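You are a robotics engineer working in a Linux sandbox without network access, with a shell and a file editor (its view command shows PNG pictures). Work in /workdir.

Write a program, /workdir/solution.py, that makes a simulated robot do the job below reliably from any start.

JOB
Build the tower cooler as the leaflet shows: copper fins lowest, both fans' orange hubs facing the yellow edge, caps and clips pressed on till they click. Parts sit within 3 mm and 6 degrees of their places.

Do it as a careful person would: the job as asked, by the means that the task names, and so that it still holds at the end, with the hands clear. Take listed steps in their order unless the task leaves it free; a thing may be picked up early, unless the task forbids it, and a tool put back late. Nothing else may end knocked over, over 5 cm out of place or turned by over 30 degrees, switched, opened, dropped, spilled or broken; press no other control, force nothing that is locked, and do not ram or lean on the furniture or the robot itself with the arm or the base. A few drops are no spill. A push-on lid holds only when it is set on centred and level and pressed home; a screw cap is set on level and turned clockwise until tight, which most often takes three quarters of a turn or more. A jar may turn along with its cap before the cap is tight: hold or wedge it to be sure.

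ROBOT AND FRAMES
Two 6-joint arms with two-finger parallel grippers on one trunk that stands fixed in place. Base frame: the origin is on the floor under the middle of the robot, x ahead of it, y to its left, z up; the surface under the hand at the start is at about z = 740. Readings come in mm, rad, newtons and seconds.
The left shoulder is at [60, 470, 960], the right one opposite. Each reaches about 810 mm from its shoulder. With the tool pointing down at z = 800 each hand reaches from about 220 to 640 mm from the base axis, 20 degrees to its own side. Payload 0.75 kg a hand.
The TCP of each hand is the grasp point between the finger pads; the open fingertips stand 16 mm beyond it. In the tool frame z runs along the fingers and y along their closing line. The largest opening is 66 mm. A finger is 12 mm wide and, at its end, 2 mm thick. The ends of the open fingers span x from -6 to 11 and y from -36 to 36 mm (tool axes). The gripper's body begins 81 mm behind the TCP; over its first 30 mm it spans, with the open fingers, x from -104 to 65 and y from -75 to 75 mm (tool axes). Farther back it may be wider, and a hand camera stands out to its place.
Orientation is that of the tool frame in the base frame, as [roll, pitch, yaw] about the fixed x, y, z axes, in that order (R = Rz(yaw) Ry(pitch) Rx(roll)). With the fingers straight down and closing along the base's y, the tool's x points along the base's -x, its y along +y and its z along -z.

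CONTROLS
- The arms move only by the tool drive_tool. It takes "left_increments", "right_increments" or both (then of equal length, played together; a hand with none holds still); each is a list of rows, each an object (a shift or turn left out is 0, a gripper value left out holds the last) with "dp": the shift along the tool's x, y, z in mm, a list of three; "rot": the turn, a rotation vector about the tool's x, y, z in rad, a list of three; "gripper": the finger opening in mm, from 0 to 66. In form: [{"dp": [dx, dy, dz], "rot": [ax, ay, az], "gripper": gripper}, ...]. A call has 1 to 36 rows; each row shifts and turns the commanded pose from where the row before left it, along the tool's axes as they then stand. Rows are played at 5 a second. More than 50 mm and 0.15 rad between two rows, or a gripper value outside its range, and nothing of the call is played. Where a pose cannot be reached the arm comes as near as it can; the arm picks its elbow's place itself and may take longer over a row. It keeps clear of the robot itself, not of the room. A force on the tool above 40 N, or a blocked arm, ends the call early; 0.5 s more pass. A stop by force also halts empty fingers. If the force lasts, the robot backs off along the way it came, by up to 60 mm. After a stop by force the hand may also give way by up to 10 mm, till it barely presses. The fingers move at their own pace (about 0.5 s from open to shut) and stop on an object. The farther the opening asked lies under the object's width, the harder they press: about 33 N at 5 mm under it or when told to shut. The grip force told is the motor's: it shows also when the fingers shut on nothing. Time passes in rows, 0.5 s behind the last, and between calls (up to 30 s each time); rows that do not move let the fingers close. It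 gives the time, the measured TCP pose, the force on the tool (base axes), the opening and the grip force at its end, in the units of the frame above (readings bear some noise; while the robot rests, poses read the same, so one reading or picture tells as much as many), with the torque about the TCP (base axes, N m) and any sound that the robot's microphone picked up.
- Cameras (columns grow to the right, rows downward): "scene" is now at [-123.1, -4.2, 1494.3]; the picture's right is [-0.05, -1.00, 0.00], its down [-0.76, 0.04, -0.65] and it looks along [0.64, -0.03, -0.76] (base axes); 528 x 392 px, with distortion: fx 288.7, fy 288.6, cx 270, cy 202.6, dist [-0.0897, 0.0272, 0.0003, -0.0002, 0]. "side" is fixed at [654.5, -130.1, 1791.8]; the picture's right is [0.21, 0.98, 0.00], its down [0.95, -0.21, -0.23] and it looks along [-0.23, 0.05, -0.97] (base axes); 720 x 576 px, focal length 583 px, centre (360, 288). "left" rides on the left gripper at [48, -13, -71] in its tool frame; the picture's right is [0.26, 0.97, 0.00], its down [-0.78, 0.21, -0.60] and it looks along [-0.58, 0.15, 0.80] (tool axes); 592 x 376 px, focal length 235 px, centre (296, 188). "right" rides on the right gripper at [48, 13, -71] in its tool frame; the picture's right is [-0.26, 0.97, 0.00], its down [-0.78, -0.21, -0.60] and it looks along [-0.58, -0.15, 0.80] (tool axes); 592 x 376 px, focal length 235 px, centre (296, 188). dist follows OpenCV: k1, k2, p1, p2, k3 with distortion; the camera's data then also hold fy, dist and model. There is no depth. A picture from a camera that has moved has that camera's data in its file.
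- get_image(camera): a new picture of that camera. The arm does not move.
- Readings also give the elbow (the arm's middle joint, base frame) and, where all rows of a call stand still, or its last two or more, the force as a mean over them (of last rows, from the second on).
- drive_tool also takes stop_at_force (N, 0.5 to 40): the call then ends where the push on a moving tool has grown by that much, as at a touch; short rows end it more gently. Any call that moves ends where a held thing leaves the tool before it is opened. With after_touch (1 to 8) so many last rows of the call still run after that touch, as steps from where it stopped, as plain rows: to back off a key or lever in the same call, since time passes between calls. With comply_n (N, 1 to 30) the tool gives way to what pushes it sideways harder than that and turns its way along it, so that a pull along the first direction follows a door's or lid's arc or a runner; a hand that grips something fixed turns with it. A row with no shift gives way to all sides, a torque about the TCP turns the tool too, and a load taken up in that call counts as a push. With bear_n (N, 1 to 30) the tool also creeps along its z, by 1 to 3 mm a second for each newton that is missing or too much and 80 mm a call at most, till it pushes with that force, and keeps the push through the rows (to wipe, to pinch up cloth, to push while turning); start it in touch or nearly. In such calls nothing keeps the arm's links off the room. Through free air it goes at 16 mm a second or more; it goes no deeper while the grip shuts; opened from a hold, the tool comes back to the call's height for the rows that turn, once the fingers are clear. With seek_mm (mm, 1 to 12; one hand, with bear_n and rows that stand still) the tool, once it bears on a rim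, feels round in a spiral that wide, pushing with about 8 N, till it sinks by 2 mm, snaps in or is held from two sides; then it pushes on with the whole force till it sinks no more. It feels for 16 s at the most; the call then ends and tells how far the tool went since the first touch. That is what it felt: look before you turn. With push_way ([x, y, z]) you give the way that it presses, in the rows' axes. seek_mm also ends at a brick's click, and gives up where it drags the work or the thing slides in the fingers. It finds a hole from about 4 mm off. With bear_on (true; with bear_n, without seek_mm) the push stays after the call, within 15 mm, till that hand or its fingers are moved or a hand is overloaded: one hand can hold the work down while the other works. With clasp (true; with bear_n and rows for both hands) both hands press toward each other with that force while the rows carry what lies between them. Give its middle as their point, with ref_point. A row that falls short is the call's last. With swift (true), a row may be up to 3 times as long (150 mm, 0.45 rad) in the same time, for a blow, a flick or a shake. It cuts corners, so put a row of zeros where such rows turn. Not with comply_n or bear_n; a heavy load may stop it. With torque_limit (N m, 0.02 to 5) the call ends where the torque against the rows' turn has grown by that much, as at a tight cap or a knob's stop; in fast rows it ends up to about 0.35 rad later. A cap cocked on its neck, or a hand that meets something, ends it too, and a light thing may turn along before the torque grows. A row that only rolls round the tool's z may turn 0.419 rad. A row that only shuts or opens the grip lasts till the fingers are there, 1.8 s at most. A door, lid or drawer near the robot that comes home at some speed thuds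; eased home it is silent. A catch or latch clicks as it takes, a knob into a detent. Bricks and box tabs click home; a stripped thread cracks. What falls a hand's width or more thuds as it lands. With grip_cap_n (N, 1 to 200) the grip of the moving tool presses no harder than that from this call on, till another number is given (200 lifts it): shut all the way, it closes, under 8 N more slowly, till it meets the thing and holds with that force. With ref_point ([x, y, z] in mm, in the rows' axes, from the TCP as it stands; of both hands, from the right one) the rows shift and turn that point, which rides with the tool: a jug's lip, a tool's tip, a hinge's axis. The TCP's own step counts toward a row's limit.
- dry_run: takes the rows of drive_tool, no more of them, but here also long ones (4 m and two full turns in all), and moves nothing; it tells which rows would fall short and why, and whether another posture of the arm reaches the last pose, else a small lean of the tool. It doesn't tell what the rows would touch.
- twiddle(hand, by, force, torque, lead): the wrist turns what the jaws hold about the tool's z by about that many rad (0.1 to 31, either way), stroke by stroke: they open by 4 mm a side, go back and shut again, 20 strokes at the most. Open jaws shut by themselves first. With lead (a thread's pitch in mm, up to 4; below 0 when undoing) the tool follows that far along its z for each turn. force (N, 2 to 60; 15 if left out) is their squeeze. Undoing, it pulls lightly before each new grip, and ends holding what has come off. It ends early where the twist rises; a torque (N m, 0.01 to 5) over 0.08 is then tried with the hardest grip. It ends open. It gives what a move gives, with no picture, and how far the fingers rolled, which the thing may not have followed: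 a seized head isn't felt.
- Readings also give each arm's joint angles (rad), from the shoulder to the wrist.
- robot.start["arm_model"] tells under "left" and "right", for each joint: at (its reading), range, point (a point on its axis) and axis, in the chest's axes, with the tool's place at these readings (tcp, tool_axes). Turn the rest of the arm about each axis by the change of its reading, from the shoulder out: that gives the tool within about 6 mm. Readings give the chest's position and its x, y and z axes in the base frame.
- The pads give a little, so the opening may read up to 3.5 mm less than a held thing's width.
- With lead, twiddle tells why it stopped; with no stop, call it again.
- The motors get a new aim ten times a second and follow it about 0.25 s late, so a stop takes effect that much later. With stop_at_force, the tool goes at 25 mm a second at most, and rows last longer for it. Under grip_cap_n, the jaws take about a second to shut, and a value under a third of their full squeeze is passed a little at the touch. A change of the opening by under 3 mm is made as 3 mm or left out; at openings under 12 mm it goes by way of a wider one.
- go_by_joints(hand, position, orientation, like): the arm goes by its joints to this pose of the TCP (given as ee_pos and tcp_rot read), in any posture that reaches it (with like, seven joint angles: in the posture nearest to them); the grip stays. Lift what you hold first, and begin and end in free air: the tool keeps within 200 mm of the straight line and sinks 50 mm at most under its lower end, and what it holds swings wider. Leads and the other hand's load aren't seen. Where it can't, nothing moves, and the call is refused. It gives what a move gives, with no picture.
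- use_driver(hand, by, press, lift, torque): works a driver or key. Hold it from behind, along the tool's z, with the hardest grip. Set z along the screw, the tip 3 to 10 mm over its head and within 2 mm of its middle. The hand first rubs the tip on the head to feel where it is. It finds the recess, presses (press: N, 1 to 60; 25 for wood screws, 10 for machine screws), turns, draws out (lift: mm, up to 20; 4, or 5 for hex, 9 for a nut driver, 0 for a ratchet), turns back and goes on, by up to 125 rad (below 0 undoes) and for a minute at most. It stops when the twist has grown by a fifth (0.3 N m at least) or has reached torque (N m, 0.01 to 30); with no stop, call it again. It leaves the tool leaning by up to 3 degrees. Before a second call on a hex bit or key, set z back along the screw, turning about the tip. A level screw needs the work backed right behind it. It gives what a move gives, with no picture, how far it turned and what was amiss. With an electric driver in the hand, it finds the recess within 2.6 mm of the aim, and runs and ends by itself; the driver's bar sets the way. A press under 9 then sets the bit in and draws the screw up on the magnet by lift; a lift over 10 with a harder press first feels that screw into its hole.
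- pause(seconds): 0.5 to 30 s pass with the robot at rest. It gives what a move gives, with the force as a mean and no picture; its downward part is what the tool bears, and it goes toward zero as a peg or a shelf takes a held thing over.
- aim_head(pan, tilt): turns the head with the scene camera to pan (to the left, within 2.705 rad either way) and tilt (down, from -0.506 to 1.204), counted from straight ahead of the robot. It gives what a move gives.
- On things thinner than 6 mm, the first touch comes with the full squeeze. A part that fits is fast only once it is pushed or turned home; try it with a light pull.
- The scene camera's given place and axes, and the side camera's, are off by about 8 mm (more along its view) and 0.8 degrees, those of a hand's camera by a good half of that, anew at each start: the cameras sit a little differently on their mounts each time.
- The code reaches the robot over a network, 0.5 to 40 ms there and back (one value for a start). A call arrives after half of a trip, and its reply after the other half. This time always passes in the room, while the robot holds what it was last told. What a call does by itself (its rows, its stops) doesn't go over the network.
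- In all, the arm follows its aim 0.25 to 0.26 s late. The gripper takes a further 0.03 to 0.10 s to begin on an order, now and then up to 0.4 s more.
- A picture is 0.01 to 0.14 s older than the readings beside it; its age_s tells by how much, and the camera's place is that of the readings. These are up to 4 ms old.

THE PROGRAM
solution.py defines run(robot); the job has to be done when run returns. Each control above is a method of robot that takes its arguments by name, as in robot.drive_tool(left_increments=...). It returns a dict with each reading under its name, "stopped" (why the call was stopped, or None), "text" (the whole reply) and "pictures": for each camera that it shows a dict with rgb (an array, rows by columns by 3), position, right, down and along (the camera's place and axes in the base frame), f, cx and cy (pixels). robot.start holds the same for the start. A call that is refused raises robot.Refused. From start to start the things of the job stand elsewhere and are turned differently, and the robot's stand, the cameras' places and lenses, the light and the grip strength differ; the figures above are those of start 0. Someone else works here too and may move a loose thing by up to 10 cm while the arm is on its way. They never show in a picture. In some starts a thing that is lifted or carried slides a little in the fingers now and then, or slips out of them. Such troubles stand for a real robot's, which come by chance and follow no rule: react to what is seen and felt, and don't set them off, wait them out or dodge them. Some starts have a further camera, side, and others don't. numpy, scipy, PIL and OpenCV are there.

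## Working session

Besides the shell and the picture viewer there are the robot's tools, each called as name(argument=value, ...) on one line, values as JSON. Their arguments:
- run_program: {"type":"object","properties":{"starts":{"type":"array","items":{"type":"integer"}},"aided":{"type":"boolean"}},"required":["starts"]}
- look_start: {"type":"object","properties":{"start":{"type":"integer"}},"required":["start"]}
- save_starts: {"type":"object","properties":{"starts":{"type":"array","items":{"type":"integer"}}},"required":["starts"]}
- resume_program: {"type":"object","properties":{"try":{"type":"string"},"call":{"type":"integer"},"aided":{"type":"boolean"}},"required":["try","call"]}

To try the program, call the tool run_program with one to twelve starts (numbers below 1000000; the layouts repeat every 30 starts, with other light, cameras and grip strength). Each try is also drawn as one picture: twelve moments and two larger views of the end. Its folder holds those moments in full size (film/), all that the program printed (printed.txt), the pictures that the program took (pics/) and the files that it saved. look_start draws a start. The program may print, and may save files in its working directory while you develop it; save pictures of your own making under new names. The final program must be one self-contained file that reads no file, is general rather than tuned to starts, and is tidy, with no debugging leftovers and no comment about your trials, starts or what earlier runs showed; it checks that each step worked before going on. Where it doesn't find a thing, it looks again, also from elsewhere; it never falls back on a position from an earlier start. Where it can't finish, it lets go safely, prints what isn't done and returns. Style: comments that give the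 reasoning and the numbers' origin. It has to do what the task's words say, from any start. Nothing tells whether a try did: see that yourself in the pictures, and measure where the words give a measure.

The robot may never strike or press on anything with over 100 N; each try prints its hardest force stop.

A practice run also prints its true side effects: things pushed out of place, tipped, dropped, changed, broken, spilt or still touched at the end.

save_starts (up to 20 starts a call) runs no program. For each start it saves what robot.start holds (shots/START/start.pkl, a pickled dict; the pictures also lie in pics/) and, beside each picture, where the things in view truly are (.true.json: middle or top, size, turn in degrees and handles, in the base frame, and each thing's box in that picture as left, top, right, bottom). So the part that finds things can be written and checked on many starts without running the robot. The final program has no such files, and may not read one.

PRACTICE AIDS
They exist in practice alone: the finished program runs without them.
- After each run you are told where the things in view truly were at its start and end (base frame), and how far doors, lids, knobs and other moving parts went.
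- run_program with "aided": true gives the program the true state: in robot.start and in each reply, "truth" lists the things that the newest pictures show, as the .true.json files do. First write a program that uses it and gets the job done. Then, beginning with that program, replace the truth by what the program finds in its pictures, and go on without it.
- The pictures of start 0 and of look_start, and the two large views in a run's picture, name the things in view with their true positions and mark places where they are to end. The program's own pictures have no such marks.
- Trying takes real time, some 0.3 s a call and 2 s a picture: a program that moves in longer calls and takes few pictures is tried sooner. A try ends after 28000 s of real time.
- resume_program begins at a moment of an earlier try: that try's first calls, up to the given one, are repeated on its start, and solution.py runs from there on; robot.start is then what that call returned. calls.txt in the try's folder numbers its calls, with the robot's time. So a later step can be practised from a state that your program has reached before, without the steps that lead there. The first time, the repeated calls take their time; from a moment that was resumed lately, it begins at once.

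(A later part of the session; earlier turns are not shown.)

View /workdir/v/a.png

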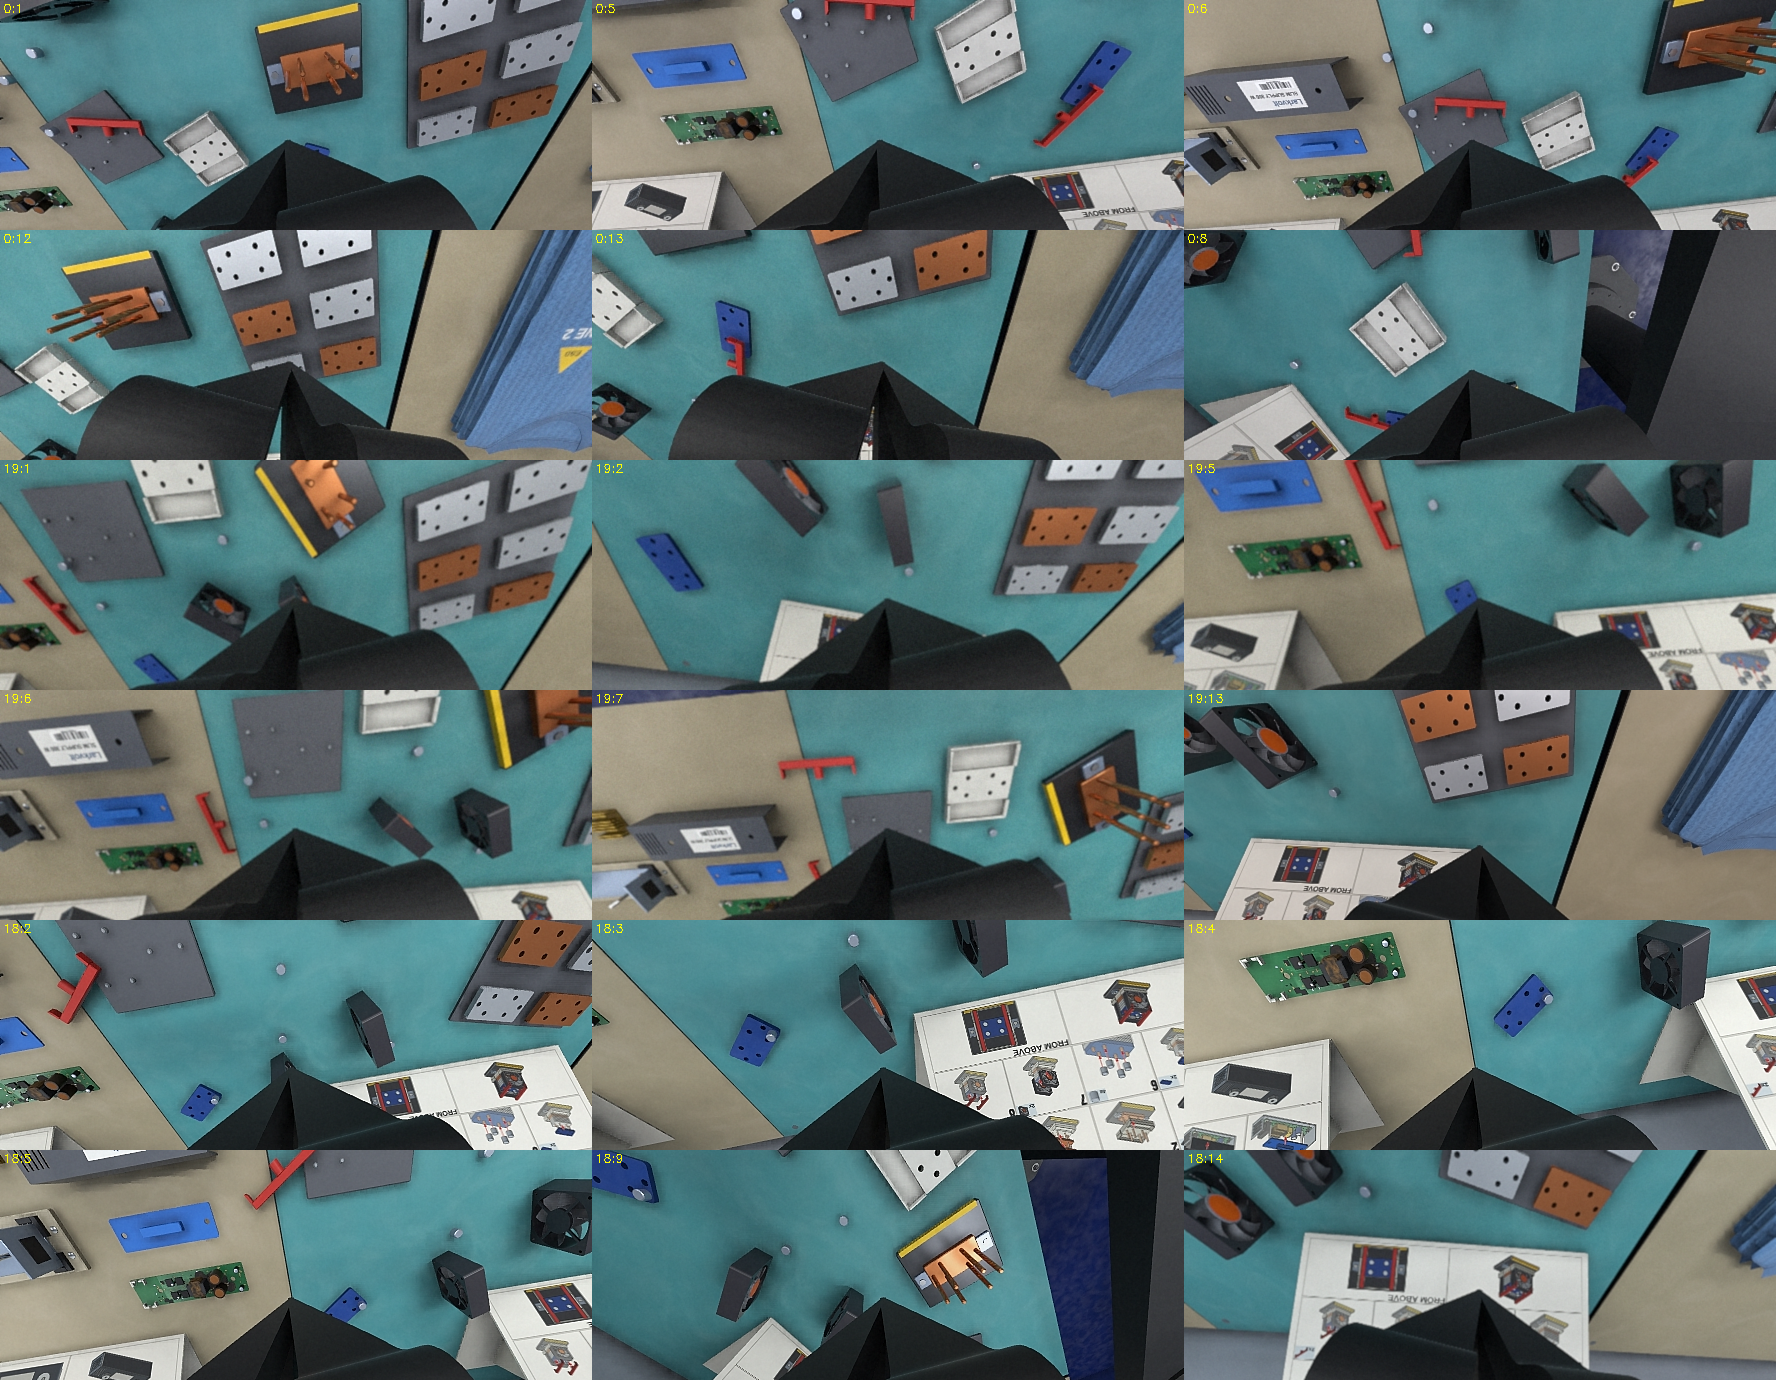

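```bash
cd /workdir && ls && ls src dev exp && wc -l src/*
```

```text
dev
exp
pics
runs
shots
solution.py
src
start0
v
dev:
c1.py
c2.py
c3.py
c4.py
c5.py
c6.py
c7.py
c8.py
cal.pkl
h1.py
lg.py
m1.py
m2.py
m3.py
m4.py
m5.py
m6.py
meas.py
mont.py
r1.py
rl.py

exp:
base.py
e2.py
e3.py
e4.py
e5.py
e6.py
e7.py
e8.py
logger.py

src:
a_geom.py
b_shape.py
c_parts.py
d_picture.py
e_arm.py
   66 src/a_geom.py
   93 src/b_shape.py
  122 src/c_parts.py
  193 src/d_picture.py
  235 src/e_arm.py
  709 total
```

```bash
cd /workdir && cat src/a_geom.py src/b_shape.py src/c_parts.py
```

```text
import functools

import cv2
import numpy as np
from scipy.spatial.transform import Rotation

# ======================================================================================
# Geometry.  Lengths are in mm, angles in rad, and a pose is a 4 x 4 matrix.
# ======================================================================================
DEG = np.pi / 180
UP = np.array([0.0, 0.0, 1.0])
norm = np.linalg.norm
inv = np.linalg.inv


def unit(v):
    v = np.asarray(v, float)
    return v / np.maximum(norm(v, axis=-1, keepdims=True), 1e-12)


def wrap(a, period=2 * np.pi):
    return (a + period / 2) % period - period / 2


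def shift(x=0.0, y=0.0, z=0.0):
    T = np.eye(4)
    T[:3, 3] = x, y, z
    return T


def turn(x=0.0, y=0.0, z=0.0):
    """The pose turned by this rotation vector."""
    T = np.eye(4)
    T[:3, :3] = cv2.Rodrigues(np.array([x, y, z], float))[0]
    return T


def step(v):
    """The pose for a six-vector: a shift, then a rotation vector."""
    return shift(*v[:3]) @ turn(*v[3:])


def offset(A, B):
    """The six-vector that leads from pose A to pose B, in A's axes."""
    D = inv(A) @ B
    return np.r_[D[:3, 3], Rotation.from_matrix(D[:3, :3]).as_rotvec()]


def carry(T, points):
    return np.asarray(points, float) @ T[:3, :3].T + T[:3, 3]


def heading(T, axis=0):
    return np.arctan2(T[1, axis], T[0, axis])


def lean(T):
    """The angle between a pose's z axis and the vertical."""
    return np.arccos(np.clip(T[2, 2], -1, 1))


def level(T, z=None):
    """The same place and heading, standing upright (and at height z, if given)."""
    return shift(T[0, 3], T[1, 3], T[2, 3] if z is None else z) @ turn(z=heading(T))


# ======================================================================================
# Shapes: convex solids, and points on their edges to look for in pictures.
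# ======================================================================================
def rectangle(x0, x1, y0, y1, radius=0.0):
    if not radius:
        return np.array([[x1, y0], [x1, y1], [x0, y1], [x0, y0]], float)
    a = np.linspace(-90, 0, 4) * DEG
    corners = rectangle(x0 + radius, x1 - radius, y0 + radius, y1 - radius)
    return np.vstack([c + radius * np.c_[np.cos(a + k * np.pi / 2), np.sin(a + k * np.pi / 2)]
                      for k, c in enumerate(corners)])


def circle(x, y, radius, sides=20):
    a = np.arange(sides) * 2 * np.pi / sides
    return np.c_[x + radius * np.cos(a), y + radius * np.sin(a)]


class Shape:
    """A union of convex solids.  Each edge point has a place, a tangent, the normals of its
    two faces, a flag for a crease (else it shows only as an outline) and a weight."""

    def __init__(self, spacing=2.5):
        self.spacing = spacing
        self.solids = []
        self.edges = np.zeros((0, 14))

    def line(self, a, b, n1, n2, crease=True, weight=1.0):
        length = norm(b - a)
        n = int(length / self.spacing + 0.77) or 1
        at = a + np.outer((np.arange(n) + 0.5) / n, b - a)
        rest = np.r_[unit(b - a), n1, n2, crease, weight * min(1.0, 2 * length / n / self.spacing)]
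        if weight:
            self.edges = np.vstack([self.edges, np.c_[at, np.tile(rest, (n, 1))]])

    def prism(self, outline, z0, z1, top=None, frame=np.eye(4), weights=(1.0, 1.0, 1.0)):
        """A solid between two anticlockwise outlines; weights: lower rim, sides, upper rim."""
        n = len(outline)
        low = carry(frame, np.c_[outline, np.full(n, z0)])
        high = carry(frame, np.c_[outline if top is None else top, np.full(n, z1)])
        up = frame[:3, 2]
        sides = unit(np.cross(np.roll(low, -1, 0) - low, high - low))
        for i in range(n):
            j = (i + 1) % n
            self.line(low[i], low[j], sides[i], -up, weight=weights[0])
            self.line(low[i], high[i], sides[i - 1], sides[i], sides[i - 1] @ sides[i] < 0.8, weights[1])
            self.line(high[i], high[j], sides[i], up, weight=weights[2])
        normals = np.vstack([sides, up, -up])
        self.solids.append((normals, (normals * np.vstack([low, high[0], low[0]])).sum(1), np.vstack([low, high])))
        return self

    def mark(self, outline, z, frame=np.eye(4), weight=1.0):
        """The rim of a hole or of a painted patch on a flat face."""
        at = carry(frame, np.c_[outline, np.full(len(outline), z)])
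        for a, b in zip(at, np.roll(at, -1, 0)):
            self.line(a, b, frame[:3, 2], frame[:3, 2], weight=weight)
        return self

    def add(self, other, T=np.eye(4), weight=1.0):
        R = T[:3, :3]
        if weight:
            e = other.edges.copy()
            e[:, :12] = (e[:, :12].reshape(-1, 4, 3) @ R.T).reshape(-1, 12)
            e[:, :3] += T[:3, 3]
            e[:, 13] *= weight
            self.edges = np.vstack([self.edges, e])
        for normals, levels, corners in other.solids:
            self.solids.append((normals @ R.T, levels + normals @ R.T @ T[:3, 3], carry(T, corners)))
        return self

    def hides(self, eye, points, margin=-0.15):
        """Which points have a solid between them and the eye (solids grown by margin)."""
        hidden = np.zeros(len(points), bool)
        rays = points - eye
        for normals, levels, _ in self.solids:
            rate = rays @ normals.T
            t = (levels + margin - normals @ eye) / np.where(np.abs(rate) < 1e-9, 1e-9, rate)
            enter = np.where(rate < 0, t, 0).max(1)
            leave = np.where(rate >= 0, t, 1).min(1)
            hidden |= enter < leave
        return hidden

    def depth(self, points):
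        """About how far each point lies inside the shape; negative outside."""
        return np.max([(levels - points @ normals.T).min(1) for normals, levels, _ in self.solids], axis=0)

    def seen_from(self, eye):
        e = self.edges
        front1 = ((eye - e[:, :3]) * e[:, 6:9]).sum(1) > 0
        front2 = ((eye - e[:, :3]) * e[:, 9:12]).sum(1) > 0
        e = e[(front1 != front2) | (front1 & (e[:, 12] > 0))]
        return e[~self.hides(eye, e[:, :3])]


# ======================================================================================
# The parts.  Sizes were measured with the hand cameras.  Each origin is the middle of the
# underside; x is the plates' long way, and the yellow edge and the hubs face -y.
# ======================================================================================
PIPES = [(-17.0, -12.0), (17.0, -12.0), (-17.0, 12.0), (17.0, 12.0)]   # these take the caps
POSTS = [(-34.0, 0.0), (34.0, 0.0)]                                    # these take the clips
ROD_TOP = 112.0
BLOCK_TOP = 28.0        # the cradle sits on the core's copper block
CRADLE_DECK = 16.0      # the fin packs sit on the cradle's deck
POCKET_FLOOR = 9.5
POCKET_Y = 35.0
PLATE = 8.0             # thickness of a fin pack and of the cover
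FAN_FACE = shift(z=40) @ turn(x=90 * DEG)


def drilled(shape, z):
    for x, y in PIPES + POSTS:
        shape.mark(circle(x, y, 3.25, 12), z, weight=1.3)
    return shape


def core_shape():
    s = Shape(3.0).prism(rectangle(-64.8, 64.8, -55.1, 55.1), 0, 15.6, weights=(0.4, 0.4, 1))
    s.mark(rectangle(-60.4, 60.4, -55.3, -47.7), 16.1)
    s.prism(rectangle(-39.6, 39.6, -19.3, 19.3), 15.6, 28.3, weights=(0.3, 0.3, 1))
    for x0, x1 in ((-59.8, -41), (41, 59.8)):
        s.prism(rectangle(x0, x1, -11.8, 11.8), 15.6, 23.3, weights=(0, 0, 0.6))
    for x, y in PIPES + POSTS:
        s.prism(circle(x, y, 2.95, 12), 28.3, ROD_TOP - 2.2, weights=(0.5, 1, 0))
        s.prism(circle(x, y, 2.95, 12), ROD_TOP - 2.2, ROD_TOP, circle(x, y, 1.7, 12))
    return s


def cradle_shape():
    s = Shape(3.0).prism(rectangle(-44.1, 44.1, -51, 51), 0, POCKET_FLOOR, weights=(0.6, 0.6, 0))
    s.prism(rectangle(-44.1, 44.1, -22.1, 22.1), POCKET_FLOOR, CRADLE_DECK, weights=(0.3, 0, 1))
    for flip in (np.eye(4), turn(z=np.pi)):
        for wall, rim in (((-44.1, 44.1, 48.1, 51), (-44.1, 44.1, 50.6, 51)),
                          ((40.5, 44.1, 22.1, 48.1), (43.7, 44.1, 22.1, 48.1)),
                          ((-44.1, -40.5, 22.1, 48.1), (-44.1, -43.7, 22.1, 48.1))):
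            s.prism(rectangle(*wall), POCKET_FLOOR, 18, frame=flip, weights=(0, 0, 0))
            s.prism(rectangle(*wall), 18, 20.5, rectangle(*rim), flip, weights=(0.4, 0, 0.4))
    return drilled(s, CRADLE_DECK)


def plate_shape(corner):
    return drilled(Shape().prism(rectangle(-40.05, 40.05, -22.05, 22.05, corner), 0, PLATE, weights=(0.5, 0.3, 1)), PLATE)


def fan_shape():
    s = Shape().prism(rectangle(-40, 40, -40, 40, 4), -12.5, 12.5, frame=FAN_FACE)
    for face in (FAN_FACE, FAN_FACE @ turn(y=np.pi)):
        s.mark(circle(0, 0, 38, 40), 12.5, face, 0.5)
    return s.mark(circle(0, 0, 13, 24), 12.5, FAN_FACE)


def clip_shape():
    s = Shape(2.0).prism(rectangle(-5, 5, -51.5, 51.5), 16, 24)
    s.prism(circle(0, 0, 6), 0, 16, weights=(1, 1, 0))
    for flip in (np.eye(4), turn(z=np.pi)):
        s.prism(rectangle(-4.5, 4.5, 48.2, 51.5), 6, 16, frame=flip, weights=(0, 1, 0))
        s.prism(rectangle(-4.5, 4.5, 50.8, 51.5), 1, 6, rectangle(-4.5, 4.5, 48.2, 51.5), flip, (0.6, 0.6, 0))
    return s


def cap_shape():
    """The sides mirror whatever is around, so the flat top counts most."""
    s = Shape(1.2).prism(circle(0, 0, 6, 24), 0, 11, weights=(0.4, 0.6, 0))
    return s.prism(circle(0, 0, 6, 24), 11, 12, circle(0, 0, 5, 24), weights=(0.6, 0, 1))


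SHAPES = {"core": core_shape(), "cradle": cradle_shape(), "copper": plate_shape(2.3), "aluminium": plate_shape(2.3),
          "cover": plate_shape(4.0), "fan": fan_shape(), "clip": clip_shape(), "cap": cap_shape()}

# The fingers are wedges that toe in by 6 degrees, so they hold with their tips.  The middle
# of the tips' edge lies beside the TCP.
TIP = np.array([3.6, 0.0, 15.4])


def finger_shape(opening):
    return fingers_at(round(2 * opening) / 2)


@functools.lru_cache(None)
def fingers_at(opening):
    s = Shape(3.0)
    for side in (-1, 1):
        def section(x0, x1, y0, y1):
            return rectangle(x0, x1, *sorted([side * (opening / 2 + y0), side * (opening / 2 + y1)]))
        s.prism(section(-28.4, 12.9, 5.7, 25.8), -55, 0, section(-4.95, 4.95, -0.07, 1.8),
                shift(*TIP) @ turn(y=-0.057), (0, 1, 1))
        s.prism(section(-16, 29.2, 5.7, 36), -48.6, -37.6, section(-14, 21.2, 5.7, 25), weights=(0, 0, 0))
        s.prism(section(-18, 29.2, 5.7, 36), -64.6, -48.6, weights=(0, 0, 0))
    return s


def box_points(x0, x1, y0, y1, z0, z1):
    """Points about 10 mm apart on a box's faces."""
    ticks = [np.linspace(a, b, int((b - a) / 10) + 2) for a, b in ((x0, x1), (y0, y1), (z0, z1))]
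    grid = np.stack(np.meshgrid(*ticks), -1).reshape(-1, 3)
    return grid[((grid == (x0, y0, z0)) | (grid == (x1, y1, z1))).any(1)]


# Behind the fingers: the rail, a pad on one side, the camera on the other, and the wrist.
HAND_BODY = np.vstack([box_points(-30, 28, -75, 75, -102, -78), box_points(-104, -40, -26, 26, -130, -86),
                       box_points(30, 68, -26, 26, -92, -64), box_points(-32, 32, -32, 32, -230, -110)])


def finger_points(opening):
    """Points on the fingers, closest together near the tips."""
    up = np.array([0, 2, 4, 7, 10, 14, 19, 25, 33, 44, 55, 66, 80, 93])[:, None, None]
    x = np.interp(up, (0, 55, 64, 80, 93), (-1.4, -22, -22, -22, -22)), np.interp(up, (0, 50, 64, 80), (8.6, 19, 29, 29))
    y = np.interp(up, (0, 55), (0, 5.7)), np.interp(up, (0, 55, 64), (1.9, 25.8, 30))
    grid = np.broadcast_arrays(x[0] + (x[1] - x[0]) * np.linspace(0, 1, 4)[:, None],
                               opening / 2 + y[0] + (y[1] - y[0]) * np.array([0, 1]), TIP[2] - up)
    points = np.stack(grid, -1).reshape(-1, 3)
    return np.vstack([points, points * (1, -1, 1)])


def hand_points(opening):
    return np.vstack([finger_points(opening), HAND_BODY])
```

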